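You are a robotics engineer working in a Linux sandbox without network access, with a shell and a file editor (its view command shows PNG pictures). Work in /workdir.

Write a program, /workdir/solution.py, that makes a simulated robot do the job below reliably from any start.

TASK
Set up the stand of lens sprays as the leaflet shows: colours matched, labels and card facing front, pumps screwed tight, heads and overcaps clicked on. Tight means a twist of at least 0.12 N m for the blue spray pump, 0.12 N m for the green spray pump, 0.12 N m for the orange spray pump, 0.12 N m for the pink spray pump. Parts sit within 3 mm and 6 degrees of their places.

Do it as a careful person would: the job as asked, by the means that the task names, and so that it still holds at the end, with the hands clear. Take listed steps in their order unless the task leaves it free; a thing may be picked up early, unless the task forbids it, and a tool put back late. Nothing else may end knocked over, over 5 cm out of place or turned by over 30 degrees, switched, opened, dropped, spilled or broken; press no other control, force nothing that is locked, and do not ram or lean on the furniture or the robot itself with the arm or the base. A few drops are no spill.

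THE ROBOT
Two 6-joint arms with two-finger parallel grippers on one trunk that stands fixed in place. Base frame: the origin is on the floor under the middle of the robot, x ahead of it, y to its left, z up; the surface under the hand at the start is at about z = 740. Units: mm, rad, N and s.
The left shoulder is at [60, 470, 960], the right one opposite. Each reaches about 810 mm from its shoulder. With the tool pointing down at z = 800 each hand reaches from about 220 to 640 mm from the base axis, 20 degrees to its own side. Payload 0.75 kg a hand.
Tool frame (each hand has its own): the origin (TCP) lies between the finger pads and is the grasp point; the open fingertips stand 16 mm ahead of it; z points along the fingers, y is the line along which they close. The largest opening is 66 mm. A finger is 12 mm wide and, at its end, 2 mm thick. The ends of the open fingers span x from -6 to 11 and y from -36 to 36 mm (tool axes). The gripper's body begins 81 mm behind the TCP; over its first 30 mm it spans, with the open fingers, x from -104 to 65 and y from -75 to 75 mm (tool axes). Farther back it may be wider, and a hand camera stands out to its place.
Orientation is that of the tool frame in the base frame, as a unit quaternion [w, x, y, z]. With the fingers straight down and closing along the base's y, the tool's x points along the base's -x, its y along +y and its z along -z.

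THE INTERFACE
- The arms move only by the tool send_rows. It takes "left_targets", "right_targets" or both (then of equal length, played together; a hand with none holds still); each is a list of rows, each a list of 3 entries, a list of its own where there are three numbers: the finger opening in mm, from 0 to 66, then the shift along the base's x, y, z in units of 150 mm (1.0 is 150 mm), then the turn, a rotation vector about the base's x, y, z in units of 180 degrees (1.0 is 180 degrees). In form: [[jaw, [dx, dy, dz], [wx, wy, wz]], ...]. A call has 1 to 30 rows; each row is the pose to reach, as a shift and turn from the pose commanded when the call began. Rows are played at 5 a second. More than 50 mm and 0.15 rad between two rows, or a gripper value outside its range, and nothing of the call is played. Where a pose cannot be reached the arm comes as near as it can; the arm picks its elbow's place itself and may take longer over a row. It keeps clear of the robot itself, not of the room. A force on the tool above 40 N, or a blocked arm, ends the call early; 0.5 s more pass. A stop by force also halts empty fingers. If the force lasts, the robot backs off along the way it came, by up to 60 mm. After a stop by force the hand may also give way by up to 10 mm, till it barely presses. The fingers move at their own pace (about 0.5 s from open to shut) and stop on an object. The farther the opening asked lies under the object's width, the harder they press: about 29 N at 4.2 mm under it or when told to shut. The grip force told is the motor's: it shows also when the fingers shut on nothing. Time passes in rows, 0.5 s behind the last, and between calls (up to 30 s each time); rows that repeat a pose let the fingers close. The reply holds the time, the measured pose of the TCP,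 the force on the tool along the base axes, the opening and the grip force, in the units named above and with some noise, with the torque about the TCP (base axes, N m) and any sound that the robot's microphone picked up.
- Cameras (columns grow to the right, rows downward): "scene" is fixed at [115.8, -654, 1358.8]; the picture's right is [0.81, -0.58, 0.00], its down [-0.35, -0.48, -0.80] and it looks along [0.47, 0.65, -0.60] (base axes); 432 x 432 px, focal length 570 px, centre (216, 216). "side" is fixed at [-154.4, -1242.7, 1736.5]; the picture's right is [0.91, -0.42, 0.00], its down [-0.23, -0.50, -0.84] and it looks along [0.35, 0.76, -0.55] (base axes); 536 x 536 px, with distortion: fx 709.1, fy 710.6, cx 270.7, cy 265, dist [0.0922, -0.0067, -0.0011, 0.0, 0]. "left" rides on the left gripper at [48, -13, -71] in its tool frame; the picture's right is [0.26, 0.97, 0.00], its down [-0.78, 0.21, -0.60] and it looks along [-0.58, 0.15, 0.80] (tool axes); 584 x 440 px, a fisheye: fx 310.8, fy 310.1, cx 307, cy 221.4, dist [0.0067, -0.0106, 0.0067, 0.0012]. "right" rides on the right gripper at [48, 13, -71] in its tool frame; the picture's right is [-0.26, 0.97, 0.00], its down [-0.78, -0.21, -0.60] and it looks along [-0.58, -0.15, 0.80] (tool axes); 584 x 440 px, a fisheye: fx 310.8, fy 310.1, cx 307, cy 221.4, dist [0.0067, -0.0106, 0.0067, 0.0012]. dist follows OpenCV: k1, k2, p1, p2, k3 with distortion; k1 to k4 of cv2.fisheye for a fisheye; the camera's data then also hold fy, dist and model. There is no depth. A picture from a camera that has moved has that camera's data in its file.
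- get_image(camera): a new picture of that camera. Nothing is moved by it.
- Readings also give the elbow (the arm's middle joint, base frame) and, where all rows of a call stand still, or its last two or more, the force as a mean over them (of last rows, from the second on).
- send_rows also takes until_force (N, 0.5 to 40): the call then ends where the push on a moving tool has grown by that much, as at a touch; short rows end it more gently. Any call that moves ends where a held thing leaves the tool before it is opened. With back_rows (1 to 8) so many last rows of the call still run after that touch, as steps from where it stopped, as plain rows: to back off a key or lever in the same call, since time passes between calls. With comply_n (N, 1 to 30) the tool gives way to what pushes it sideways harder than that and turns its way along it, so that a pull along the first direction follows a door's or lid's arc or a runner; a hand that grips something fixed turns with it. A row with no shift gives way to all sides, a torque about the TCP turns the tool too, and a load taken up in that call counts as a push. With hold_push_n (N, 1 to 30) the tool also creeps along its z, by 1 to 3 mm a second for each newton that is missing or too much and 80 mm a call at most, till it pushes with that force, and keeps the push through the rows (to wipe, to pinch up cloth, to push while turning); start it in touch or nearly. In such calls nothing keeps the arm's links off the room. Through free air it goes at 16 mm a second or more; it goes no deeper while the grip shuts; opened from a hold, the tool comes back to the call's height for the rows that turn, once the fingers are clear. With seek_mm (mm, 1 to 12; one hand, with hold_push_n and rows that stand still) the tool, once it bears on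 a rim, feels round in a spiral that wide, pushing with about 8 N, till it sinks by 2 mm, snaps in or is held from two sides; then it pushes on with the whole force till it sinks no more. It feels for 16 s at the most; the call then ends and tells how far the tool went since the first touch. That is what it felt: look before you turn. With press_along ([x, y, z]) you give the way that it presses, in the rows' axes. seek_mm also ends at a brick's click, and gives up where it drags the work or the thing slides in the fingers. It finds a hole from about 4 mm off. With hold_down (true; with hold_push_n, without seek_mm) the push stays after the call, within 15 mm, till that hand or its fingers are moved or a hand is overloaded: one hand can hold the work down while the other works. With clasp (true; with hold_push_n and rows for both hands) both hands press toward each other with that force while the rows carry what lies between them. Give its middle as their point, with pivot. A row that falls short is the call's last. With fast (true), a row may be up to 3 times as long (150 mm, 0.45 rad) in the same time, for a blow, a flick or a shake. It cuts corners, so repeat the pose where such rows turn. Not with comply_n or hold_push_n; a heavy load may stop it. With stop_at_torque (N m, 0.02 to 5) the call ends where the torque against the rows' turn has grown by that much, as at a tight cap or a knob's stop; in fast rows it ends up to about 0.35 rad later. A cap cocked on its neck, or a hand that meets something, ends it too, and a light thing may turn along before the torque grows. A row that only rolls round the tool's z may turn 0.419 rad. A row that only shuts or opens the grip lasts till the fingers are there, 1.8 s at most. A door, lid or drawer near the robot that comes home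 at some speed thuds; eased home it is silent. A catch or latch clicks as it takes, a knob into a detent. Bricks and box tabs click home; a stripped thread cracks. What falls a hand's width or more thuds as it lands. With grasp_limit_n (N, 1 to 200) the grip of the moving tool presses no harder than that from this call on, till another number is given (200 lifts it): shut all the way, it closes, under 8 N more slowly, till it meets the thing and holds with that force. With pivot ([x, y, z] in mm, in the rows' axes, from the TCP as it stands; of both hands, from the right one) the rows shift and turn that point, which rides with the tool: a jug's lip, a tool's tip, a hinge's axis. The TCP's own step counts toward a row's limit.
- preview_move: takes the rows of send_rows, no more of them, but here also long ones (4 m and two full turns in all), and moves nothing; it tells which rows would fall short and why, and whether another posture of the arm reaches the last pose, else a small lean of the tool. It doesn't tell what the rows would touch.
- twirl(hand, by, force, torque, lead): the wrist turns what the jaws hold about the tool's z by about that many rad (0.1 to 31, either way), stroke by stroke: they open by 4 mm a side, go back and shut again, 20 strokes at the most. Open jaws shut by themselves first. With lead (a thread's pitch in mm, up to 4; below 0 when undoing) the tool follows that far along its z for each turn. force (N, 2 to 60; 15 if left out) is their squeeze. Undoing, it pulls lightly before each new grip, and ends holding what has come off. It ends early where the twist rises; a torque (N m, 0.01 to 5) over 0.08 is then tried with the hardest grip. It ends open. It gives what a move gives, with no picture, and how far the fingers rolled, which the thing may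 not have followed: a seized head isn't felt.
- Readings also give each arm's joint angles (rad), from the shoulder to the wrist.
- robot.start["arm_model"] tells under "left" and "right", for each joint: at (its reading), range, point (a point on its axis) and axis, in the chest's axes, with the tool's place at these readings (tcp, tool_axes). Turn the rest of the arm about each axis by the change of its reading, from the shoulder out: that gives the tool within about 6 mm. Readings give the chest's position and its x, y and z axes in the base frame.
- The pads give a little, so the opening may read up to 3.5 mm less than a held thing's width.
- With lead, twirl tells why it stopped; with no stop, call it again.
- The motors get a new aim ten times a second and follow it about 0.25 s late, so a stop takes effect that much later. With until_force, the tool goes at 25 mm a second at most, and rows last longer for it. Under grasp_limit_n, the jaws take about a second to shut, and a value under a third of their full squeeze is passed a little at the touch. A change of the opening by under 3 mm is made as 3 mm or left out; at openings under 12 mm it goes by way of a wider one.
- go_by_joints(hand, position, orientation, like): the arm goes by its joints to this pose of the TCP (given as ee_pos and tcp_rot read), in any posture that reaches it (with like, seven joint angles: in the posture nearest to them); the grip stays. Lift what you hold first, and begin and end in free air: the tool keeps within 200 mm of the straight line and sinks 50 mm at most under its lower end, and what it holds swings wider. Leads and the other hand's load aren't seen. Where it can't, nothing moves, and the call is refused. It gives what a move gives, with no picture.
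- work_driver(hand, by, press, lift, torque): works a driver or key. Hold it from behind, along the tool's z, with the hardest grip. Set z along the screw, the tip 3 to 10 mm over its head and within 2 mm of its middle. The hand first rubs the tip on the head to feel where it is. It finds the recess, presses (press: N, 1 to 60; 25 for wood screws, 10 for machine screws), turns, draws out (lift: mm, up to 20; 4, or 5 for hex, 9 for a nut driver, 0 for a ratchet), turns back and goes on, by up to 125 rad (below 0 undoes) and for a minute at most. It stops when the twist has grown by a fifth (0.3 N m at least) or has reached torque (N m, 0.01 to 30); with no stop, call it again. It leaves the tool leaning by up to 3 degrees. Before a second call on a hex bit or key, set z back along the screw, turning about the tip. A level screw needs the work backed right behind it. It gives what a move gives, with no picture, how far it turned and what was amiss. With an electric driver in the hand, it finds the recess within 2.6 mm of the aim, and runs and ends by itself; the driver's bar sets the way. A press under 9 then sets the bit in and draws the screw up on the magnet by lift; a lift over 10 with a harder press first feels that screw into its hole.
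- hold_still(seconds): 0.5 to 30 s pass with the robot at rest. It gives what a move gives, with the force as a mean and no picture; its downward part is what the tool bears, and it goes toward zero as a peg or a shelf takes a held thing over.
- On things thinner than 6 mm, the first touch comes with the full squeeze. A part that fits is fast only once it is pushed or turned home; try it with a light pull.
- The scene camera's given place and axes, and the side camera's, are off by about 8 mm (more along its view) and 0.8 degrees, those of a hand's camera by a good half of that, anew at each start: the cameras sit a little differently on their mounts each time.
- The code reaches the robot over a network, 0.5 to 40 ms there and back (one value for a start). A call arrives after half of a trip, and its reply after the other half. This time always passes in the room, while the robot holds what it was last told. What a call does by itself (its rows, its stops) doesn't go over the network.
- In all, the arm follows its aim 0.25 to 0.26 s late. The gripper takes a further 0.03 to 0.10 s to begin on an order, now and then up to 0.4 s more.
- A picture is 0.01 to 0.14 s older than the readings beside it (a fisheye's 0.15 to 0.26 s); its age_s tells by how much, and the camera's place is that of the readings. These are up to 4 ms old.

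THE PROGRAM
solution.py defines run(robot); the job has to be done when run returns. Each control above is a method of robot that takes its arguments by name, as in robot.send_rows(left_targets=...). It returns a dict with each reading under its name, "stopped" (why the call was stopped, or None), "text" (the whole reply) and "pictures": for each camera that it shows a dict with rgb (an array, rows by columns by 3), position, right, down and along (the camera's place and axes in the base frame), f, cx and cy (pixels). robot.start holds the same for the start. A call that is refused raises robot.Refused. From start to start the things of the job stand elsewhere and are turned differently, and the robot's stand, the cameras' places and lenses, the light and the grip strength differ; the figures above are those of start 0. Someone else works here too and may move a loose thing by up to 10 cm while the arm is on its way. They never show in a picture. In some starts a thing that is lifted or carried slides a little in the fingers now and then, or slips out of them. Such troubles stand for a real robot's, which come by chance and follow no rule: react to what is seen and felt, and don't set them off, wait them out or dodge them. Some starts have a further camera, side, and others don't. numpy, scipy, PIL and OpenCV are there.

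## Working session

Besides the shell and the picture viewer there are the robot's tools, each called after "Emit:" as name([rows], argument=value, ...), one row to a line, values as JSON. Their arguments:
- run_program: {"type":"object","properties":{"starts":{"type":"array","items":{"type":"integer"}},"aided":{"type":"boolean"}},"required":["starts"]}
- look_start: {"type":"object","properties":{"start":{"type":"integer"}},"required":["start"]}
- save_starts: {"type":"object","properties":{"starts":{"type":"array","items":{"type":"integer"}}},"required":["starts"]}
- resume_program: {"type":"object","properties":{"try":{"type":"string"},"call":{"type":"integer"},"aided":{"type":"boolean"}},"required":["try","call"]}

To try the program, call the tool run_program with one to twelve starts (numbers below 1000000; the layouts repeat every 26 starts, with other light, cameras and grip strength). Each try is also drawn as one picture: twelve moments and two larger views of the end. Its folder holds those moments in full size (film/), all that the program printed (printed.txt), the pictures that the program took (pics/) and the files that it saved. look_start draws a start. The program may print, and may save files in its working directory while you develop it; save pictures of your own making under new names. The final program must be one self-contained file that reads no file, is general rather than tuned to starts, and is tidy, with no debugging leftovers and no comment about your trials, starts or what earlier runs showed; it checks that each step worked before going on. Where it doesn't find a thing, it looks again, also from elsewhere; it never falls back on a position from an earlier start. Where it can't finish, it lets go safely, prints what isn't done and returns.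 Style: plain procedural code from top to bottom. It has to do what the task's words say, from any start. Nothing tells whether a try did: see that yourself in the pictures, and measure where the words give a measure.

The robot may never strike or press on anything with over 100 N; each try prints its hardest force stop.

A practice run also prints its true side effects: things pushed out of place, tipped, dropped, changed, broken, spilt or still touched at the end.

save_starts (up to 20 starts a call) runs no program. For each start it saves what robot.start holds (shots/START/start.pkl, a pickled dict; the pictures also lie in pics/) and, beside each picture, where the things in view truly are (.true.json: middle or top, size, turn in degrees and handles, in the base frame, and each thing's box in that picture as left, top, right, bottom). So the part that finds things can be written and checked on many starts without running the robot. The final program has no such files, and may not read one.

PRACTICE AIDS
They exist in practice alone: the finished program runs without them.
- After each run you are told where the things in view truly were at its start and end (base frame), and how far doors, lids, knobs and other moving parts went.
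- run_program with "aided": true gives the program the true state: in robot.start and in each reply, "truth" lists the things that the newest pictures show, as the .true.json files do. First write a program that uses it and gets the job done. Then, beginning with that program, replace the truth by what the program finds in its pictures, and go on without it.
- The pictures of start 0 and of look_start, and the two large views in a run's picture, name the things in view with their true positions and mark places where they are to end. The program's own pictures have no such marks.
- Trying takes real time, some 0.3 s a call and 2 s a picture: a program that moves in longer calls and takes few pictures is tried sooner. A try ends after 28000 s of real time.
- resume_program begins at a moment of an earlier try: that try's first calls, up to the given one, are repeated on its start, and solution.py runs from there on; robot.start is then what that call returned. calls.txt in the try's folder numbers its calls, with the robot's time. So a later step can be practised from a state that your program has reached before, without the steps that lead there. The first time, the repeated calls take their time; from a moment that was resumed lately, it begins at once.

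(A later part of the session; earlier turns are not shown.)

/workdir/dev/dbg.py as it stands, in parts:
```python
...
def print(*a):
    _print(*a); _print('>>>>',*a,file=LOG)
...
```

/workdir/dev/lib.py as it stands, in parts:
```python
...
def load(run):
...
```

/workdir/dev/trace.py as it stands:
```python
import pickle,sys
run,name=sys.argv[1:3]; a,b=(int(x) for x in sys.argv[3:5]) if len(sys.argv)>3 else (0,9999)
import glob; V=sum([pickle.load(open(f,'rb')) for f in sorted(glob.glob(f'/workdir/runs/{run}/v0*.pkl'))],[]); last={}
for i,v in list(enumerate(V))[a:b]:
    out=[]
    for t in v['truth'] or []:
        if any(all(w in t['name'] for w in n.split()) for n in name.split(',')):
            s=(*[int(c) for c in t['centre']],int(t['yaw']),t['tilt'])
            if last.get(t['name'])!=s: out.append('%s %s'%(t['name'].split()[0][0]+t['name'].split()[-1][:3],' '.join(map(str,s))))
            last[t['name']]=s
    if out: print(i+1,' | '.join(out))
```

View /workdir/runs/022_start3/film.png

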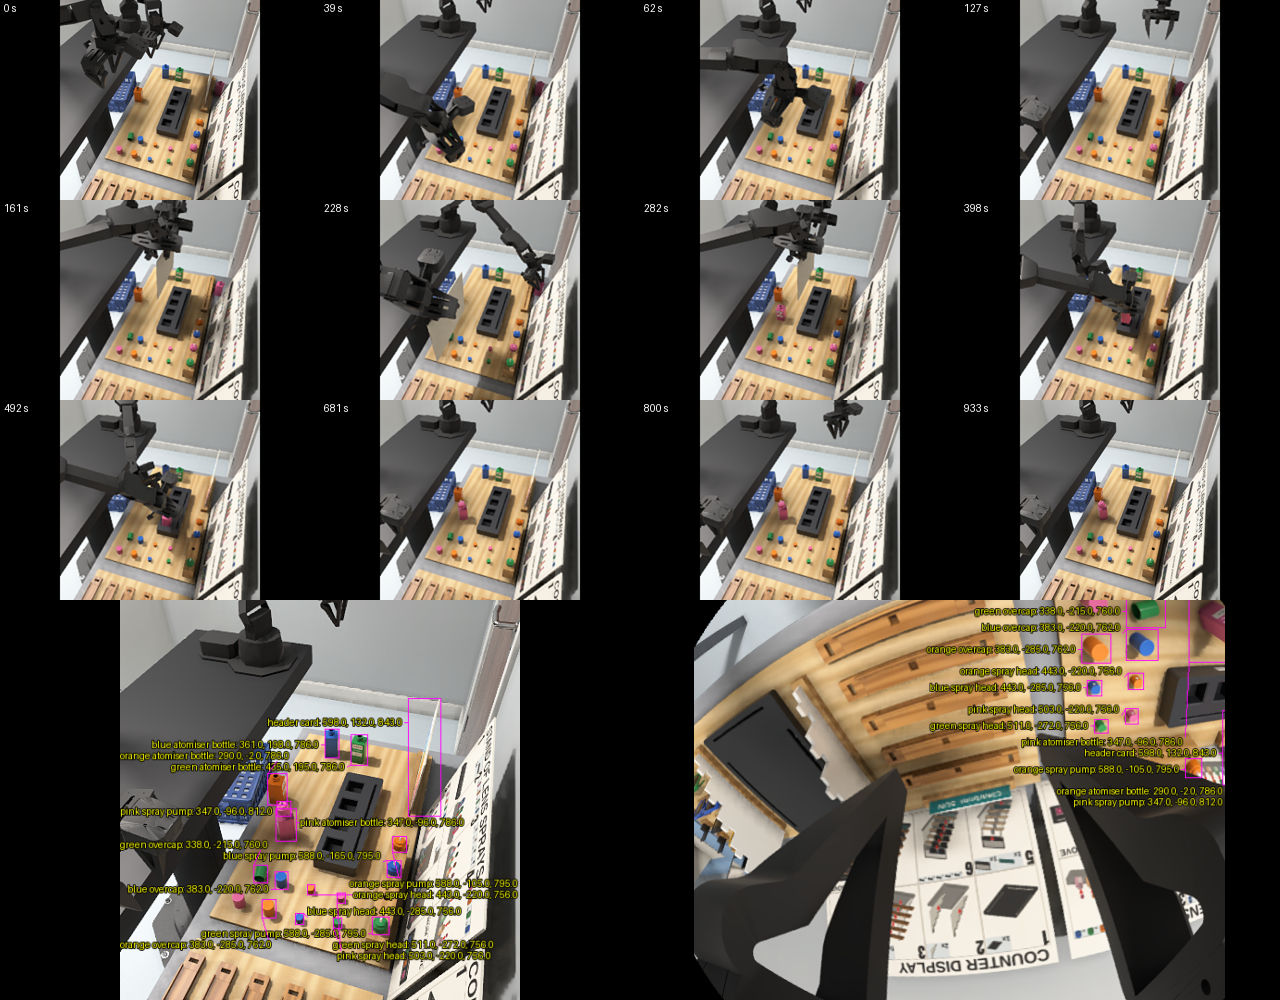

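```bash
cd /workdir && sed -n '140,265p' runs/022_start3/log.txt | grep -v "lift\|rest fit stand" | cut -c1-250; python3 dev/trace.py 022_start3 "pink bottle,pink pump" 80 115
```

```text
  84 held fit pink pump [0.58] [-1.12  0.04  1.4 ] [ 0.   -0.77  0.04]
  85 held fit pink pump [0.52 0.42] [ 0.09 -0.28 -0.74] [ 0.13  0.12 -0.11]
  85 rest fit pink bottle 0.55 [-0.41 -0.51  0.21] 0.69
  86 WATCHED True
  87 held fit pink pump [0.54 0.44] [ 0.17  0.28 -0.26] [-0.18 -0.02  0.03]
  87 rest fit pink bottle 0.49 [-0.3  -0.19  0.19] -0.56
  88 rest fit pink bottle 0.56 [-0.7   0.92 -1.87] 0.45
  88   side 0.46 [-1.66 -0.54  1.31] angle 91.7 depth -1.72 rest 0.24
  88     desc (4.4)4.0/2.1 (1.4)4.0/2.9 (1.2)4.0/1.9 (1.9)2.6/0.6 (2.0)1.9/1.9 (1.5)0.0/0.7 (0.5)0.0/1.0 (1.2)0.0/-0.0 [ 0.13 -0.16] 63.8 
  89 held fit pink pump [0.53 0.43] [ 0.04 -0.04 -0.23] [ 0.01 -0.07 -0.07]
  89 rest fit pink bottle 0.5 [-0.17 -0.1   0.05] -0.27
  90 rest fit pink bottle 0.55 [-0.75  1.01 -1.84] 0.71
  90   side 0.52 [-0.62 -1.17  2.17] angle 87.48 depth -2.39 rest -0.35
  90   MISS pink pump [-0.05 -0.24] 63.88 [-0.16  0.43  0.18]
  90     desc (0.2)4.0/0.5 (1.8)0.0/2.5 (0.9)4.0/2.4 (2.3)4.0/3.9 (1.1)4.0/2.9 (0.6)4.0/3.2 (1.0)4.0/4.2 (1.1)4.0/4.2 (1.5)4.0/4.3 (1.0)4.0/3.3 (1.1)4.0/4.6 (1.3)4.0/2.9 (1.7)4.0/6.3 (0.7)3.5/3.8 [-1.77 -1.03] 14.7 
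  90   DOWN pink pump [-1.06 -0.9  14.67] [-2.9, -0.7, 2.9]
  90     desc (2.0)0.0/-0.4 (1.9)0.0/-0.2 (0.7)0.0/0.6 (1.9)0.0/-0.2 (1.2)0.0/-0.2 (1.3)0.0/0.1 (0.5)0.0/1.0 [ 0.25 -1.42] 14.0 
  91 held fit pink pump [0.47 0.39] [ 0.55  0.04 -0.09] [-0.48  0.6   0.26]
  91 rest fit pink bottle 0.58 [-0.02 -0.09 -0.28] -0.44
  92 rest fit pink bottle 0.48 [ 0.25  1.92 -1.7 ] 0.1
  92   side 0.48 [-0.14 -1.49  0.11] angle 91.14 depth -1.2 rest 0.55
  92   MISS pink pump [-0.23 -1.61] 14.44 [-1.12  1.77  0.23]
  92     desc (1.6)0.0/-0.6 (1.0)0.0/-0.0 [0.1  0.14] 15.1 
  93 held fit pink pump [0.5  0.41] [-0.25  0.15  0.19] [-0.08  0.79 -0.02]
  93 rest fit pink bottle 0.56 [ 0.06  0.04 -0.19] -0.03
  94 rest fit pink bottle 0.49 [ 0.45  1.91 -1.7 ] 0.3
  94   side 0.49 [-0.34 -1.23 -0.39] angle 90.66 depth -0.84 rest 0.93
  94   MISS pink pump [0.09 0.43] 14.88 [-1.52  1.55  0.28]
  94     desc (0.4)4.0/0.7 (1.5)0.0/0.8 (2.2)0.0/0.9 (1.4)0.0/0.2 (1.2)0.0/-0.1 (0.7)0.0/-0.1 (0.4)4.0/0.9 (0.1)4.0/-0.0 [0.16 0.34] 11.6 STOP
  95 held fit pink pump [0.47 0.39] [-0.17 -0.18 -0.17] [-0.15 -0.21  0.05]
  95 rest fit pink bottle 0.58 [-0.02 -0.09 -0.41] 0.18
  96 rest fit pink bottle 0.59 [ 0.31  2.04 -1.33] 0.22
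  96   side 0.56 [-0.21 -1.11  0.62] angle 90.86 depth -1.2 rest -0.03
  96   DOWN pink pump [ 0.4  -0.12 11.89] [-1.8, -1.5, 8.2]
  96     desc (2.4)4.0/0.2 (1.4)4.0/0.7 (0.6)4.0/4.6 (1.1)1.6/1.2 (0.5)0.0/-0.0 (0.7)0.0/0.0 (0.7)0.0/0.1 (1.6)0.0/0.6 (2.1)0.0/-0.0 (0.8)0.0/-0.4 (0.6)0.0/0.0 [-0.09  0.47] 15.7 
  97 held fit pink pump [0.49 0.4 ] [ 0.3   0.04 -0.22] [ 0.05 -0.29 -0.11]
  97 rest fit pink bottle 0.56 [ 0.1   0.1  -0.06] -0.19
  98 rest fit pink bottle 0.46 [ 0.3   1.93 -1.26] 0.65
  98   side 0.46 [-0.49 -1.06  0.63] angle 91.55 depth -1.26 rest 0.05
  98   MISS pink pump [-0.21  0.31] 15.48 [-0.87  1.53  1.29]
  98     desc (0.4)4.0/2.0 (0.9)0.0/1.2 (2.2)0.0/-0.0 (0.4)4.0/3.8 (1.3)4.0/2.1 (1.6)4.0/0.4 (0.6)4.0/-0.1 [-0.13  0.5 ] 6.2 STOP
  99 held fit pink pump [0.38 0.31] [0.11 0.01 0.05] [ 0.53  0.73 -0.47]
  99 rest fit pink bottle 0.62 [0.45 0.42 0.09] 0.06
 100 rest fit pink bottle 0.61 [ 0.52  1.93 -1.33] 1.03
 100   side 0.54 [-0.16 -0.38  0.34] angle 89.74 depth -0.5 rest -0.08
 100   DOWN pink pump [0.27 0.27 6.05] [-3.9, -4.1, 12.9]
>>>> pink pump: the left arm finds no clear way
 100 TROUBLE fit_pump 411
 101 held fit pink pump [0.29 0.24] [-0.19 -0.19  0.07] [ 0.36 -0.72 -0.17]
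 101   SAID stops so far: 1, the hardest at 40 N | stopped in row 1 (right hand): the force on the tool passed its limit at 40 N (the readings are from after the stop) (hand on the other arm); the commanded pose 
>>>> while freeing the hands: go_by_joints was refused: it found no way there; nothing moved
 101   SAID stops so far: 1, the hardest at 40 N
 101   SAID stops so far: 1, the hardest at 40 N
 101   SAID stops so far: 1, the hardest at 40 N
 101   SAID stops so far: 1, the hardest at 40 N
 102 held fit pink pump [0.09 0.33] [-5.23 -0.15 -5.93] [ 0.77 -2.02 -0.55]
 102   SAID stops so far: 1, the hardest at 40 N
 102   SAID stops so far: 1, the hardest at 40 N
 102   SAID stops so far: 1, the hardest at 40 N
 102   SAID stops so far: 1, the hardest at 40 N
 102   SAID stops so far: 1, the hardest at 40 N
 102   SAID stops so far: 1, the hardest at 40 N
 102   SAID stops so far: 1, the hardest at 40 N
 102   SAID stops so far: 1, the hardest at 40 N
 102   SAID stops so far: 1, the hardest at 40 N
 102   SAID stops so far: 1, the hardest at 40 N
 102   SAID stops so far: 1, the hardest at 40 N
 102   SAID stops so far: 1, the hardest at 40 N
 102   SAID stops so far: 1, the hardest at 40 N
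 102   SAID stops so far: 1, the hardest at 40 N
 102     desc (4.7)3.0/6.5 (2.2)3.0/0.2 (0.7)3.0/0.5 (1.5)3.0/0.2 (2.1)3.0/0.3 (1.4)3.0/0.1 (1.2)3.0/4.5 (1.8)3.0/0.2 (1.1)3.0/-0.0 (1.6)3.0/-0.0 (1.8)3.0/0.2 (2.0)3.0/-0.0 (1.9)3.0/0.0 [0.99 1.55] 17.0 STOP
 102   SAID stops so far: 1, the hardest at 40 N
 102   SAID stops so far: 1, the hardest at 40 N
 102   SAID stops so far: 1, the hardest at 40 N
 103 rest fit pink pump 0.27 [-0.12 -0.8   2.19] -0.0
 103   SAID stops so far: 1, the hardest at 40 N
 103   SAID stops so far: 1, the hardest at 40 N
 103   SAID stops so far: 1, the hardest at 40 N
 104   SAID stops so far: 1, the hardest at 40 N
 105   SAID stops so far: 1, the hardest at 40 N
 106   SAID stops so far: 1, the hardest at 40 N
 107   SAID stops so far: 1, the hardest at 40 N
 107   SAID stops so far: 1, the hardest at 40 N
 108   SAID stops so far: 1, the hardest at 40 N
 108   SAID stops so far: 1, the hardest at 40 N
 109   SAID stops so far: 1, the hardest at 40 N
 109   SAID stops so far: 1, the hardest at 40 N
 110   SAID stops so far: 1, the hardest at 40 N
 110   SAID stops so far: 1, the hardest at 40 N
 111   SAID stops so far: 1, the hardest at 40 N
 111   SAID stops so far: 1, the hardest at 40 N
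 111   SAID right hand out of reach, approached as far as the arm can: row 14 (row 14: the arm is stretched; short by 6.0 mm and 0.035 rad) | stops so far: 1, the hardest at 40 N
>>>> pink pump: the right arm was stopped: out of reach
 111 TROUBLE fit_pump 476
 111   SAID stops so far: 1, the hardest at 40 N
 111   SAID stops so far: 1, the hardest at 40 N
81 pbot 460 -119 796 -89 0 | ppum 588 -225 795 -90 0
84 ppum 590 -224 868 -90 0
85 ppum 456 -146 903 -1 0
86 ppum 459 -123 886 0 1
89 ppum 461 -119 875 0 1
91 pbot 460 -119 796 -90 0 | ppum 461 -121 825 -1 1
93 ppum 461 -119 826 0 1
94 ppum 461 -119 825 0 1
95 ppum 461 -119 823 0 1
97 ppum 461 -118 826 0 1
99 pbot 460 -119 796 -90 1 | ppum 461 -118 817 0 1
100 pbot 460 -118 796 -90 1
101 pbot 356 -101 799 -62 1 | ppum 356 -102 820 28 1
102 pbot 350 -89 786 -59 0 | ppum 347 -94 834 30 6
103 pbot 347 -96 786 -59 0 | ppum 347 -96 812 29 7
```

```bash
cd /workdir && sed -n '/MARK held_pink_head/,/>>>> while/p' runs/022_start11/log.txt | grep -v "lift\|rest fit stand" | cut -c1-200 | tail -30;  grep -n "MARK\|RESULT\|>>>>\|PLAN" runs/022_start11/log.txt | cut -c1-160 | head -30; python3 dev/trace.py 022_start11 "pink bottle,pink pump,pink head" 60 | tail -30
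```

```text
 133 held fit pink head [0.57] [-0.18  0.05 -0.24] [-0.08 -0.48  0.31]
 133 rest fit pink bottle 0.51 [-0.18  0.03  0.26] -0.72
 133 rest fit pink pump 0.43 [-0.12  0.04  0.15] -0.0
 134 rest fit pink bottle 0.53 [0.26 0.46 0.14] -0.08
 134 rest fit pink pump 0.55 [0.01 0.45 0.18] -0.0
 134   side 0.55 [-1.48 -0.85  2.02] angle 65.72 depth -2.62 rest -0.76
 134     desc (2.5)4.0/1.7 (1.3)4.0/0.1 (1.7)4.0/6.2 (0.8)2.6/0.9 (1.1)1.7/1.5 (1.2)0.0/3.2 (1.1)0.0/-0.3 [0.14 0.42] 7.7 
 135 held fit pink head [0.56 0.46 0.22 0.4  0.17 0.2  0.18 0.17] [0.18 0.11 0.46] [-0.2   0.2   0.12]
 135 rest fit pink bottle 0.45 [-0.01  0.06 -0.11] 0.21
 135 rest fit pink pump 0.31 [-0.07  0.06  0.12] 0.0
 136 rest fit pink bottle 0.42 [0.39 0.32 0.07] -0.39
 136 rest fit pink pump 0.42 [0.11 0.4  0.16] -0.0
 136   side 0.42 [-1.73 -1.09  2.07] angle 63.15 depth -2.97 rest -0.72
 136   MISS pink head [0.23 0.64] 7.56 [ 0.14  0.26 -0.03]
 136     desc (0.7)0.0/0.3 (0.5)0.0/0.7 (0.5)0.0/-0.2 (0.4)2.3/0.4 (1.0)2.3/0.1 (0.5)2.3/0.0 (0.4)2.3/0.0 [0.22 0.39] 6.1 STOP
 137 held fit pink head [0.53 0.44 0.2  0.36 0.18 0.17 0.18 0.16] [0.28 0.09 0.11] [-0.14  0.04  0.08]
 137 rest fit pink bottle 0.44 [-0.23  0.28  0.02] 1.42
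 137 rest fit pink pump 0.28 [-0.08  0.01  0.08] 0.0
 138 rest fit pink bottle 0.45 [0.41 0.33 0.13] -0.38
 138 rest fit pink pump 0.44 [0.03 0.4  0.13] -0.0
 138   side 0.21 [0.62 0.12 0.13] angle 62.99 depth 0.48 rest -0.46
 138   DOWN pink head [ 3.25 -0.47  3.89] [-0.1, 1.1, 2.9]
 138     desc (3.3)4.0/0.3 (1.3)4.0/0.2 (0.4)4.0/-0.1 (0.7)4.0/-0.4 (0.6)4.0/3.8 (2.3)0.0/0.6 (1.1)0.0/0.3 (0.7)0.0/0.3 [-0.2  0.4] 10.2 
 139 held fit pink head [0.52 0.42 0.43 0.34 0.15 0.17 0.21 0.14] [-0.23 -0.04 -0.22] [-0.27 -0.24 -0.25]
 139 rest fit pink bottle 0.19 [-1.14  1.05  0.64] 1.85
 139 rest fit pink pump 0.09 [0.17 0.09 0.14] 0.0
>>>> pink head: the pink pump is not where it was
 139 TROUBLE click_on 656
 139   SAID heard: snap | stops so far: 1, the hardest at 42 N | stopped in row 5 (right hand): the force on the tool passed its limit at 42 N (the readings are from after the stop); the commanded pos
>>>> while freeing the hands: the right arm was stopped: stopped in row 5 (right hand): the force on the tool passed its limit at 42 N (the readings are from after the stop); the commanded pose is now
7:  27 MARK bottle_pink 64
8:  27 PLAN card ([('left', (3), [([-83.0, 50.0], '', 2.5), ([-89.0, 50.0], '', 0.1)])], (4))
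21:  30 MARK card_left 87
22:  30 PLAN card ([('right', (3), [([91.0, 50.0], '', 3.0), ([91.0, 50.0], '', 2.0)])], (0))
28:  33 MARK card_right 103
35:  38 PLAN pink bottle ([('left', (16.5), [([-45.0, 45.0], '', 4.6), ([-120.0, 45.0], '', 3.0)])], (0))
54:  44 MARK brought 157
55:  44 PLAN card ([('left', (3), [([-90.0, 50.0], '', 3.1), ([-89.0, 55.0], '', 2.1)])], (0))
61:  47 MARK card_left 174
64:  49 MARK card_over 182
111:  72 MARK returned 232
118:  78 PLAN pink bottle ([('right', (33.5), [([178.0, 65.0], '', 0.4), ([1.0, 65.0], '', 0.3)])], (0))
165:  96 RESULT pink bottle [ 0.25  1.16 -1.2 ] 0.26
166:  96 MARK pump_pink 328
167:  96 PLAN pink pump ([('right', (25), [([45.0, 55.0], '', 1.7), ([91.0, 55.0], '', 1.1)])], (0))
227: 112 RESULT pink pump [ 1.36  0.16 -0.83] -0.8
228: 112 MARK screw_pink 418
288: 126 RESULT pink pump [1.36 0.55 1.81] -0.9
289: 126 MARK head_pink 600
290: 126 PLAN pink head ([('right', (13.8), [([-0.0, 60.0], '', 1.4), ([1.0, 60.0], '', 0.1)])], (0))
301: 130 MARK held_pink_head 617
343:>>>> pink head: the pink pump is not where it was
346:>>>> while freeing the hands: the right arm was stopped: stopped in row 5 (right hand): the force on the tool passed its limit at 42 N (the readings are fro
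349:>>>> while freeing the hands: the right arm was stopped: stopped in row 4 (right hand): the force on the tool passed its limit at 44 N (the readings are fro
352:>>>> while freeing the hands: the right arm was stopped: stopped in row 4 (right hand): the force on the tool passed its limit at 50 N (the readings are fro
353:>>>> pink head: no way is found to move the pink head
357:>>>> while freeing the hands: the right arm was stopped: stopped in row 4 (right hand): the force on the tool passed its limit at 42 N (the readings are fro
360:>>>> while freeing the hands: the right arm was stopped: stopped in row 4 (right hand): the force on the tool passed its limit at 53 N (the readings are fro
363:>>>> while freeing the hands: the right arm was stopped: stopped in row 4 (right hand): the force on the tool passed its limit at 52 N (the readings are fro
364:>>>> pink head: no way is found to move the pink headTraceback (most recent call last):
  File "/workdir/dev/trace.py", line 2, in <module>
    run,name=sys.argv[1:3]; a,b=(int(x) for x in sys.argv[3:5]) if len(sys.argv)>3 else (0,9999)
                            ^^^
ValueError: not enough values to unpack (expected 2, got 1)
```

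```bash
cd /workdir && sed -i "s/extra=\[l for l in r\['text'\].split('\\\\n') if not l.startswith((/extra=[l for l in r['text'].split('\\\\n') if not l.startswith(('stops so far',/" dev/dbg.py && grep -n "extra=" dev/dbg.py; sed -n '/MARK bottle/,$p' runs/022_start7/log.txt | grep -v "lift\|stops so far: 1, the hardest at 40 N$" | cut -c1-220; python3 dev/trace.py 022_start7 "card,orange bottle,blue pump" 20 100
```

```text
29:    extra=[l for l in r['text'].split('\n') if not l.startswith(('stops so far','clock','left_','right_','chest','left joints','right joints'))]
  24 MARK bottle_green 57
  24 PLAN card ([('left', (3), [([-85.0, 30.0], '', 3.9), ([-90.0, 30.0], '', 0.5)])], (4))
  25 rest fit card 0.65 [ 1.14 -1.98 -0.78] -0.41
  26 rest fit card 0.54 [ 0.29 -0.05 -0.32] -0.11
  27 rest fit card 0.48 [-0.19 -0.19 -0.11] -0.02
  27     desc (1.0)4.0/4.3 (0.5)1.7/0.0 (0.5)1.7/-0.2 (0.6)1.9/0.5 [ 0.47 -0.45] 1.4 STOP
  27 width 2.2 27.0
  27 MARK card_left 78
  27 PLAN card ([('right', (3), [([89.0, 60.0], '', 3.1), ([90.0, 60.0], '', 2.0)])], (0))
  28 held fit card [0.54 0.44] [ 0.67 -2.47 -3.22] [-0.4   0.88 -0.08]
  29 held fit card [0.51 0.42] [-0.    0.59 -0.36] [-0.03  0.16 -0.06]
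  30 held fit card [0.48 0.4 ] [ 0.34  0.15 -0.1 ] [ 0.02  0.04 -0.06]
  30     desc (0.9)1.6/0.9 (1.4)0.0/-0.0 (0.4)2.7/0.1 (0.2)2.6/0.0 (0.2)2.6/-0.0 (0.5)2.6/0.0 (0.5)2.6/0.0 (0.5)2.6/0.1 [0.13 0.45] 2.5 STOP
  30 width 2.0 27.0
  30 MARK card_right 98
  32 inspect green bottle [707.36 188.06 774.93] [-0.2   0.98 -0.  ] 1.0 [-0.2   0.98 -0.  ] ((0.0), (0.0))
  33 inspect green bottle [707.7  186.87 773.8 ] [-0.08  1.   -0.  ] 1.0 [ 0.08 -1.    0.  ] ((0.0), (0.0))
  34 inspect green bottle [707.76 186.85 773.29] [-1.   -0.08  0.  ] 1.0 [ 1.    0.08 -0.  ] ((0.0), (-0.6314815580491624))
  35 inspect green bottle [707.83 186.43 773.37] [-1.   -0.08  0.  ] 1.0 [ 1.    0.08 -0.  ] ((0.0), (-0.5274738034999432))
  36 inspect green bottle [707.63 186.3  773.19] [-1.   -0.08 -0.  ] 1.0 [1.   0.08 0.  ] ((0.0), (-0.4425164492776222))
  36 rest fit green bottle 0.67 [0.32 0.16 0.1 ] -0.07
  36 PLAN green bottle ([('left', (33.5), [([4.0, 40.0], '', 3.5), ([-150.0, 40.0], '', 1.0)])], (0))
  37 rest fit green bottle 0.82 [ 0.4   0.74 -0.18] 0.24
  38 rest fit green bottle 0.63 [ 0.08 -0.26 -1.07] 0.19
  39 rest fit green bottle 0.55 [-0.17 -0.04 -0.03] 0.09
  39     desc (2.3)2.1/2.6 (0.7)1.4/-0.7 (1.1)0.0/-0.1 (3.0)0.0/2.9 [-0.3   1.34] -0.7 
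  39 width 33.3 16.8
  40 held fit green bottle [0.56] [ 0.17 -0.4   0.08] [-0.03 -0.84 -0.39]
  41 held fit green bottle [0.62] [-0.64 -0.4  -0.51] [ 0.38  1.15 -0.18]
  41     desc (0.5)3.0/1.3 (1.5)1.7/1.7 (1.3)3.0/2.9 (1.3)3.0/3.5 (0.4)3.0/1.4 (2.0)3.0/-0.1 (2.3)3.0/0.3 [-2.41 -0.87] -2.0 STOP
  42 rest fit green bottle 0.75 [1.23 1.05 0.74] -0.25
  42 MARK brought 157
  42 PLAN card ([('left', (3), [([-90.0, 30.0], '', 3.5), ([-90.0, 35.0], '', 6.8)])], (0))
  43 held fit card [0.54 0.44] [ 1.98 -0.47 -2.41] [0.01 1.02 0.51]
  44 held fit card [0.45 0.36] [ 0.61  0.17 -0.12] [0.19 0.13 0.18]
  45 held fit card [0.43 0.36] [ 0.11 -0.05 -0.02] [-0.05 -0.   -0.01]
  45     desc (0.8)3.6/2.2 (1.2)0.0/0.9 (1.3)0.0/1.1 (1.5)0.0/0.2 (1.6)0.0/0.6 [0.43 0.21] 0.6 
  45 width 2.0 27.0
  45 MARK card_left 176
  47 rest fit holder 0.43 [-1.51  2.18 -0.4 ] -0.36
  47 held fit card [0.51 0.42] [-0.93  0.32 -2.48] [-0.09  0.66 -0.01]
  47 MARK card_over 182
  48 held fit card [0.49 0.4 ] [ 0.14 -0.89  0.71] [-0.1  -0.28  0.01]
  48   corner [-10.24  -0.39  18.09] [-0.16  2.12  0.15]
  49 held fit card [0.5  0.41] [-2.72 -1.89  1.42] [ 0.42 -1.12 -0.18]
  49   corner [-7.44 -3.84 17.97] [-1.38  1.39 -0.18]
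  50 held fit card [0.51 0.41] [-0.27 -0.51  0.84] [ 0.35 -0.26 -0.02]
  50   corner [-5.48 -4.73 18.03] [-1.67  0.97 -0.62]
  51 held fit card [0.49 0.4 ] [-1.14  2.12  0.77] [-0.43 -0.34  0.3 ]
  51   corner [ 2.38 -3.54 19.44] [-1.51 -0.88 -0.73]
  52 held fit card [0.52 0.42] [-2.06 -0.58  2.72] [ 0.12 -1.33  0.07]
  52   corner [ 3.04 -2.08 17.96] [-2.63  0.1   0.24]
  53 held fit card [0.52 0.42] [-1.05  0.92 -0.01] [-0.39 -0.14 -0.29]
  53   corner [ 3.76 -2.1  18.04] [-2.73 -0.04  0.4 ]
  54 held fit card [0.46 0.43] [-2.88  1.23  1.83] [-0.69 -1.6   0.03]
  54   corner [ 5.73 -3.1  16.  ] [-3.87 -0.47  0.84]
  55 held fit card [0.36 0.39] [-5.99 -0.48  0.07] [ 0.63 -1.03  0.17]
  55   corner [-6.93 -4.36 28.1 ] [-0.79  0.02 -0.7 ]
  56 held fit card [0.48 0.4 ] [-2.69  1.89 -1.69] [-0.18 -0.02  0.4 ]
  56   corner [-0.69 -4.18 24.26] [-0.85 -0.52 -0.41]
  57 held fit card [0.36 0.41] [ 2.13 -0.03  5.81] [-0.61 -0.96 -0.3 ]
  57   corner [-1.56 -3.36 17.98] [-1.71 -0.62  0.62]
  58 held fit card [0.5  0.41] [ 0.   -0.94  0.61] [ 0.03 -0.51 -0.08]
  58   corner [-1.54 -3.23 17.97] [-2.23 -0.54  0.78]
  59 held fit card [0.51 0.41] [-3.06 -1.71  1.38] [ 0.67 -0.99 -0.07]
  59   corner [-1.31 -2.84 17.95] [-2.98 -0.47  0.66]
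  60 held fit card [0.52 0.42] [-2.75 -0.78  2.19] [ 0.14 -1.42 -0.06]
  60   corner [-1.36 -2.91 17.91] [-3.73 -0.47  0.54]
  61 held fit card [0.51 0.42] [-0.33  0.39  0.4 ] [-0.02 -0.14  0.09]
  61   corner [-1.5  -3.28 17.98] [-3.85 -0.43  0.5 ]
  62 held fit card [0.45 0.43] [-3.12  1.21  1.24] [-0.51 -1.61 -0.06]
  62   corner [ 1.76 -2.58 15.5 ] [-4.75 -0.99  1.03]
  63 held fit card [0.46 0.44] [-2.58  1.57  0.12] [-0.65 -1.12 -0.14]
  63   corner [ 4.35 -2.53 12.86] [-5.07 -1.62  1.33]
  64 held fit card [0.56] [-2.48 -1.35  2.68] [ 0.75 -0.61  0.47]
  64   corner [ 1.58 -3.9   6.44] [-5.2  -1.35  0.59]
  65 held fit card [0.56 0.46] [ 0.9   1.2  -0.58] [-0.26  0.4   0.27]
  65   corner [ 0.59 -4.52  2.25] [-4.14 -1.71  0.25]
  66 held fit card [0.56] [0.43 0.04 0.19] [-0.01  0.25 -0.  ]
  66   corner [ 0.66 -4.3   1.34] [-3.89 -1.72  0.26]
>>>> card: the left arm cannot reach along its way
  66 TROUBLE card_to_holder 222
  66   SAID heard: thud | stops so far: 1, the hardest at 40 N | stopped in row 8 (left hand): the force on the tool passed its limit at 40 N (the readings are from after the stop); the commanded pose is now the 
>>>> card: the left arm was stopped: stopped in row 8 (left hand): the force on the tool passed its limit at 40 N (the readings are from after the stop); the commanded pose is now the measured one
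  66 TROUBLE card_to_holder 225
  66 PLAN card ([('right', (3), [([91.0, 60.0], '', 3.1), ([90.0, 60.0], '', 2.0)])], (0))
  67 held fit card [0.06 0.07] [ 5.3  -6.14 -5.99] [-0.79 -4.32 -1.98]
>>>> card: the card is not where it was
  67 TROUBLE card_to_holder 228
  69 rest fit stand 0.08 [ 2.67  0.71 -1.57] -1.42
  69 held fit card [0.07 0.08] [ 1.51  4.11 -7.37] [ 0.48 -1.68  0.76]
>>>> card: it is not seen over the groove
  69 TROUBLE card_to_slot 236
>>>> enough
  69 MARK end 236
21 obot 330 87 786 115 0 | hcar 640 180 835 -90 2 | bpum 638 -115 795 -90 0
28 hcar 419 3 981 -89 1
31 hcar 387 -281 980 -89 1
34 hcar 386 -281 980 -89 1
41 hcar 386 -282 980 -89 1
43 hcar 419 -2 973 -90 1
46 hcar 644 180 892 -90 9
48 hcar 636 177 867 -90 9
49 hcar 639 175 864 -91 7
50 hcar 640 175 864 -91 7
51 hcar 645 176 866 -91 7
52 hcar 646 179 863 -90 6
53 hcar 646 180 863 -90 6
54 hcar 645 178 859 -90 4
55 hcar 638 174 872 -91 8
56 hcar 641 175 866 -90 8
57 hcar 639 177 864 -89 6
58 hcar 639 178 863 -90 6
59 hcar 640 179 862 -90 5
60 hcar 640 180 860 -90 5
61 hcar 640 180 860 -90 4
62 hcar 640 180 857 -90 3
63 hcar 641 180 853 -90 3
64 hcar 641 181 846 -90 3
65 hcar 640 180 844 -90 5
66 hcar 640 179 843 -90 5
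67 obot 120 9 175 82 145 | hcar 419 35 956 -91 28 | bpum 586 -121 795 -82 0
68 hcar 557 43 883 -92 36
```

View /workdir/runs/022_start7/film.png

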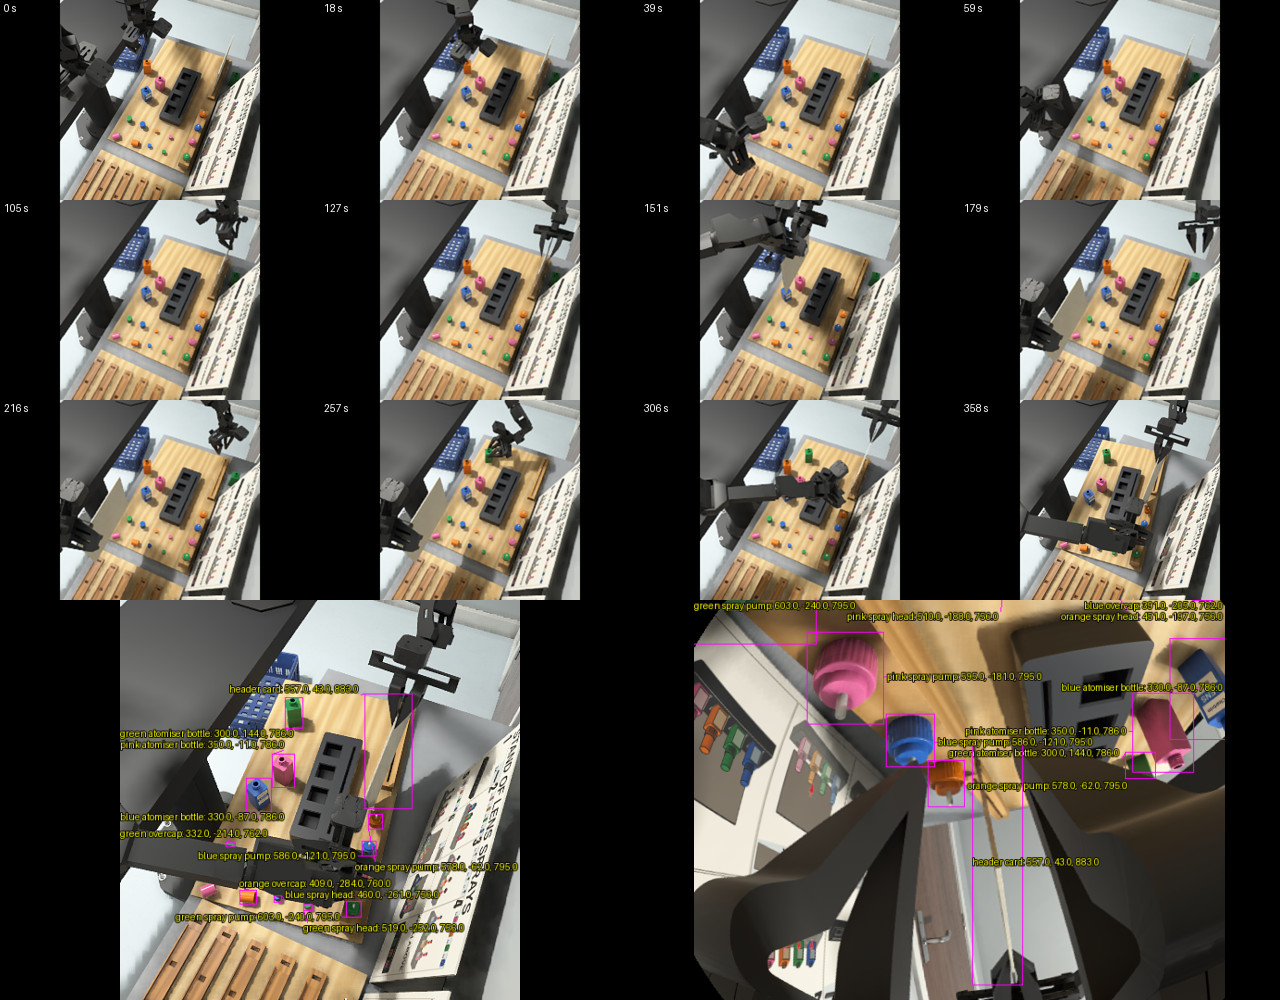

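```bash
cd /workdir && python3 - <<'E'
import pickle
S=pickle.load(open('shots/0/start.pkl','rb'))
print([(j['range']) for j in S['arm_model']['left']['joints']] if isinstance(S['arm_model']['left'],dict) and 'joints' in S['arm_model']['left'] else S['arm_model']['left'])
T=pickle.load(open('runs/022_start3/texts.pkl','rb'))
for n,t in T:
    if 'out of reach' in t or 'stopped in' in t: print([l for l in t.split('\n') if 'joint' in l or 'reach' in l or 'stopped' in l or 'ee_pos' in l])
E
sed -n '/MARK bottle/,/TROUBLE/p' runs/022_start5/log.txt | grep -v "lift" | cut -c1-220;  sed -n '/MARK bottle/,/MARK pump/p' runs/022_start6/log.txt | grep -v "lift\|rest fit\|held fit" | cut -c1-200 | head -60
```

```text
{'at': [0.9266, 0.38746, 0.0, 1.26571, 0.00227, 1.50657, 0.92206], 'range': [[-3.05433, 3.05433], [-1.81514, 1.22173], [0.0, 0.0], [0.03491, 3.10669], [-3.05433, 3.05433], [-1.8326, 2.19911], [-3.05433, 3.05433]], 'point': [[60.0, 470.0, -48.0], [60.0, 470.0, 0.0], [60.0, 470.0, 0.0], [161.2, 335.3, 255.3], [280.9, 175.9, 238.8], [340.7, 96.2, 230.6], [339.4, 97.6, 125.9]], 'axis': [[0.0, 0.0, -1.0], [0.7996, 0.6006, 0.0], [0.0, 0.0, 0.0], [0.7996, 0.6006, 0.0], [-0.5985, 0.7969, 0.0823], [0.7995, 0.6007, -0.0023], [0.0128, -0.0132, 0.9998]], 'slides': [False, False, False, False, False, False, False], 'tcp': [338.3, 98.9, 30.9], 'tool_axes': [[-0.9999, 0.0035, 0.012], [0.0037, 0.9999, 0.0131], [-0.012, 0.0132, -0.9998]]}
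['left_ee_pos: [411.0, -71.6, 840.0]', 'left_joint angles: [1.121, 0.787, 0.0, 1.442, -1.653, 0.419, 2.019]', 'right_ee_pos: [339.8, -100.8, 824.6]', 'right_joint angles: [0.714, 0.492, 0.0, 1.81, 0.744, 0.787, -1.688]', "right joints allow a turn about the tool's z of: [4.712, -1.222]", 'stopped in row 1 (right hand): the force on the tool passed its limit at 40 N (the readings are from after the stop) (hand on the other arm); the commanded pose is now the measured one']
['left_ee_pos: [309.2, 434.1, 1011.4]', 'left_joint angles: [0.206, -0.531, 0.0, 2.257, -0.087, 1.136, 0.305]', 'right_ee_pos: [583.7, -95.9, 996.6]', 'right_joint angles: [0.621, 0.976, 0.0, 0.251, -0.002, 1.504, -2.953]', 'right hand out of reach, approached as far as the arm can: row 14 (row 14: the arm is stretched; short by 6.0 mm and 0.035 rad)', "right joints allow a turn about the tool's z of: [5.934, 0.0]"]
  22 MARK bottle_orange 48
  22 PLAN orange bottle ([('left', (33.5), [([17.0, 60.0], '', 1.6), ([-91.0, 60.0], '', 4.8)])], (0))
  23 rest fit orange bottle 0.57 [-1.2  -0.28 -0.26] 0.47
  24 rest fit orange bottle 0.56 [-0.    0.51 -1.04] 0.24
  25 rest fit orange bottle 0.52 [0.08 0.05 0.11] 0.25
  25     desc (2.2)2.8/2.3 (0.2)2.4/2.6 (1.1)0.0/0.3 [-0.49  1.56] -0.6 
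  25 width 33.3 17.9
  26 held fit orange bottle [0.42 0.32] [-0.   -1.15 -0.4 ] [ 0.76 -0.74 -0.8 ]
  27 held fit orange bottle [0.51 0.38] [-0.34  0.32 -0.37] [-0.37 -0.93  0.06]
  27 rest fit stand 0.87 [-0.8  -1.49  0.55] -0.04
  28 WATCHED True
  29 held fit orange bottle [0.5 0.4] [ 0.33  0.08 -0.11] [-0.07 -0.25 -0.09]
  29 rest fit stand 0.68 [ 0.25  1.06 -0.36] 0.33
  30 rest fit stand 0.63 [0.43 0.78 0.29] -0.35
  30   side 0.62 [-0.98 -2.88  0.14] angle 73.97 depth 1.99 rest 1.54
  30     desc (2.5)4.0/10.1 (1.1)0.0/-0.5 (1.2)0.0/-16.6 (0.9)4.0/-17.5 [-0.15  1.47] 58.0 STOP
  31 held fit orange bottle [0.5  0.37] [-0.63 -0.05 -0.1 ] [0.01 0.1  0.17]
  31 rest fit stand 0.66 [-0.78  0.   -0.23] 0.23
  32 rest fit stand 0.61 [0.82 0.2  0.58] -0.54
  32   side 0.61 [-0.77 -3.9  -0.5 ] angle 79.12 depth 2.88 rest 2.13
  32   MISS orange bottle [-1.94  3.23] 57.93 [1.71 1.38 0.23]
  32     desc (4.1)4.0/-20.6 [ 0.02 -2.  ] 78.6 STOP
  33 held fit orange bottle [0.51 0.42] [0.24 0.14 0.22] [0.17 0.26 0.03]
  33 rest fit stand 0.77 [0.54 2.81 4.1 ] -0.37
  34 rest fit stand 0.62 [ 0.26 -2.58 -3.5 ] -0.17
  34   side 0.62 [-0.21 -1.42  4.17] angle 82.33 depth -2.16 rest 3.47
  34   MISS orange bottle [-4.92  2.74] 78.16 [ 2.09  1.98 -0.53]
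>>>> orange bottle: the left arm cannot reach along its way
  34 TROUBLE stand_bottle 86
  34 MARK bottle_orange 86
>>>> orange bottle: no way is found to move the orange bottle
  34 TROUBLE stand_bottle 86
  22 MARK bottle_pink 48
  22 PLAN pink bottle ([('left', (33.5), [([-60.0, 60.0], '', 0.0), ([-90.0, 60.0], '', 0.0)]), ('right', (33.5), [([0.0, 55.0], '', 0.0), ([-1.0, 55.0], '', 0.0)])], (0))
  25     desc (0.8)3.3/2.3 (0.3)3.0/3.5 [0.24 0.04] -0.5 
  25 width 33.3 18.0
  27     desc (0.1)3.0/2.9 (2.4)0.0/1.7 (2.4)0.0/0.1 (1.4)3.0/1.7 (1.1)3.0/3.1 (1.2)3.0/1.4 (0.0)3.0/0.4 (1.4)3.0/-0.0 [ 0.69 -1.29] -2.0 STOP
  28 PLAN pink bottle ([('right', (33.5), [([0.0, 55.0], '', 0.0), ([-1.0, 55.0], '', 0.0)])], (0))
  31     desc (3.6)2.1/1.1 (1.2)0.0/-0.0 (0.8)0.0/0.1 (1.0)0.0/-0.1 (1.1)0.0/-0.7 (1.0)1.8/1.4 (0.2)2.4/1.0 (0.9)0.0/1.6 [-0.09 -0.22] -0.2 
  31 width 33.2 17.7
  34 WATCHED True
  36   side 0.65 [ 0.39 -0.95 -0.99] angle 64.12 depth 0.65 rest 0.39
  36     desc (2.7)4.0/2.5 (0.9)4.0/3.9 (1.2)2.8/1.3 (2.1)1.5/2.6 (3.0)0.0/1.2 (2.1)0.0/-1.6 (1.1)0.0/0.5 (1.5)0.0/-0.0 (1.3)0.0/0.7 (1.1)0.0/-0.6 (0.5)0.0/-0.3 [0.87 0.59] 22.5 
  38   side 0.65 [ 0.3  -0.94 -1.03] angle 61.96 depth 0.56 rest 0.46
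  38   MISS pink bottle [0.96 0.37] 22.74 [ 0.27 -0.8   0.08]
  38     desc (1.0)0.0/0.4 (0.8)0.0/0.6 [-0.4   0.12] 21.8 
  40   side 0.63 [ 0.07 -0.19 -1.09] angle 62.17 depth 0.73 rest 0.71
  40   MISS pink bottle [ 0.27 -0.75] 21.48 [ 0.15 -0.61  0.2 ]
  40     desc (0.8)0.0/0.4 (0.7)0.0/0.2 (1.0)0.0/-0.8 (1.1)0.0/0.9 (0.9)0.0/-0.7 (1.2)0.0/1.0 (1.2)0.0/-0.6 (0.6)4.0/0.3 (1.8)4.0/2.6 (0.7)4.0/1.6 (1.6)4.0/5.7 (1.9)4.0/4.4 (1.7)4.0/5.2 (1.8)4.0/2.5 (
  42   side 0.39 [0.61 0.07 0.75] angle 57.65 depth 0.03 rest -0.94
  42   DOWN pink bottle [ 1.21  0.36 -1.85] [-7.3, -6.2, 12.4]
>>>> pink bottle: the left arm finds no clear way
  42 TROUBLE stand_bottle 153
  43     desc (1.7)2.3/2.6 (1.7)3.0/4.1 (1.4)3.0/3.2 (1.4)3.0/-0.2 (1.7)3.0/0.1 [-0.4  -1.05] -1.4 STOP
  45 inspect pink bottle [418.92  -8.7  773.03] [-0.96  0.27  0.  ] -0.0 [-0.96  0.27  0.  ] ((0.0), (0.0))
  46 inspect pink bottle [420.27  16.14 783.93] [0.83 0.56 0.  ] 1.0 None ((2.521206457127616), (0.0))
  46 PLAN pink bottle ([('right', (33.5), [([34.0, 60.0], '', 0.0), ([-1.0, 60.0], '', 0.0)])], (0))
  49     desc (2.5)2.2/2.8 (1.3)0.0/-0.5 (0.3)1.9/0.8 (0.8)0.0/0.6 [-0.25  0.62] 0.6 
  49 width 33.2 18.0
  52 WATCHED True
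  54   side 0.62 [ 0.96 -1.02 -1.56] angle 64.51 depth 1.45 rest 0.26
  54     desc (0.3)4.0/1.6 (2.4)4.0/4.8 (2.6)3.5/-0.1 (1.6)3.6/3.1 (1.4)0.0/2.2 (2.4)0.0/1.0 (2.0)0.0/0.7 (2.7)0.0/-0.6 (0.8)0.0/0.3 (0.6)0.0/-1.0 [ 0.27 -0.04] 21.3 
  56   side 0.63 [ 1.22 -0.4  -1.15] angle 60.99 depth 1.51 rest -0.19
  56   MISS pink bottle [ 0.14 -0.64] 21.04 [-0.78  0.71 -0.32]
  56     desc (0.7)0.0/-0.6 (1.4)0.0/1.1 (1.7)0.0/-0.3 (1.2)0.0/-0.6 (0.7)0.0/0.5 (1.0)0.0/0.6 (1.1)0.0/0.3 (1.3)4.0/0.3 (0.6)4.0/2.7 (0.6)4.0/3.6 (0.8)4.0/4.2 (0.8)4.0/3.8 (1.2)4.0/4.4 (1.6)4.0/2.4 (
  58   side 0.49 [1.45 0.16 0.14] angle 56.6 depth 0.98 rest -1.17
  58   DOWN pink bottle [-0.62  0.7  -1.31] [-0.5, 1.2, 11.0]
>>>> pink bottle: the left arm finds no clear way
  58 TROUBLE stand_bottle 236
  59     desc (1.0)3.0/2.6 (1.0)1.7/1.2 (1.0)3.0/2.5 (1.8)3.0/1.5 (2.3)3.0/3.4 (1.8)3.0/0.0 (1.4)3.0/0.3 [2.76 0.78] -1.2 STOP
  61 inspect pink bottle [413.1    5.63 770.58] [-0.68  0.73 -0.  ] 0.0 [-0.68  0.73 -0.  ] ((0.0), (0.0))
  62 inspect pink bottle [423.23  16.4  783.15] [0.86 0.5  0.  ] 1.0 [ 0.5  -0.86  0.  ] ((0.6117402872065902), (0.24721122904005377))
  63 inspect pink bottle [422.99  16.4  783.64] [0.86 0.52 0.  ] 1.0 [ 0.52 -0.86  0.  ] ((0.5369638459697272), (0.26104101038768635))
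  64 inspect pink bottle [423.25  16.28 783.72] [0.86 0.52 0.  ] 1.0 None ((3.1870262454230396), (0.347550253961987))
  64 PLAN pink bottle ([('right', (33.5), [([31.0, 60.0], '', 0.0), ([-1.0, 60.0], '', 0.0)])], (0))
  67     desc (2.2)1.6/1.2 (0.9)0.0/-0.2 (1.3)0.0/0.6 (1.1)0.0/0.4 (1.3)0.0/0.4 (1.4)0.0/-0.4 (0.3)1.6/-0.2 (1.2)0.0/-0.5 (1.5)0.0/1.0 (1.3)1.3/0.8 [-0.3  -0.57] 0.5 
  67 width 33.2 18.5
  70 WATCHED True
  72   side 0.56 [ 0.43 -0.15 -1.3 ] angle 65.81 depth 1.21 rest 0.48
  72     desc (2.1)4.0/2.2 (0.9)4.0/1.0 (1.5)4.0/1.8 (0.6)4.0/5.1 (1.5)0.0/2.5 (1.1)0.0/-0.4 (1.8)0.0/2.3 [-0.8 -0.5] 18.2 
  74   side 0.52 [-0.42 -0.19 -1.32] angle 62.14 depth 0.64 rest 1.14
  74   MISS pink bottle [-0.38  0.3 ] 18.7 [-0.58  0.57 -0.38]
  74     desc (0.5)4.0/0.5 (0.6)4.0/1.5 (1.0)4.0/3.8 (1.5)4.0/4.7 (1.3)4.0/3.6 (1.4)4.0/3.2 (1.0)4.0/2.8 (1.1)3.6/0.2 (1.2)3.4/-0.0 [0.52 1.05] -1.6 STOP
  76   side 0.48 [1.03 0.3  0.44] angle 58.57 depth 0.53 rest -1.01
  76   DOWN pink bottle [-0.67  0.76 -1.17] [-5.2, -3.2, 9.9]
  78 RESULT pink bottle [-1.31  0.9  -0.11] -0.08
  78 MARK pump_pink 331
```

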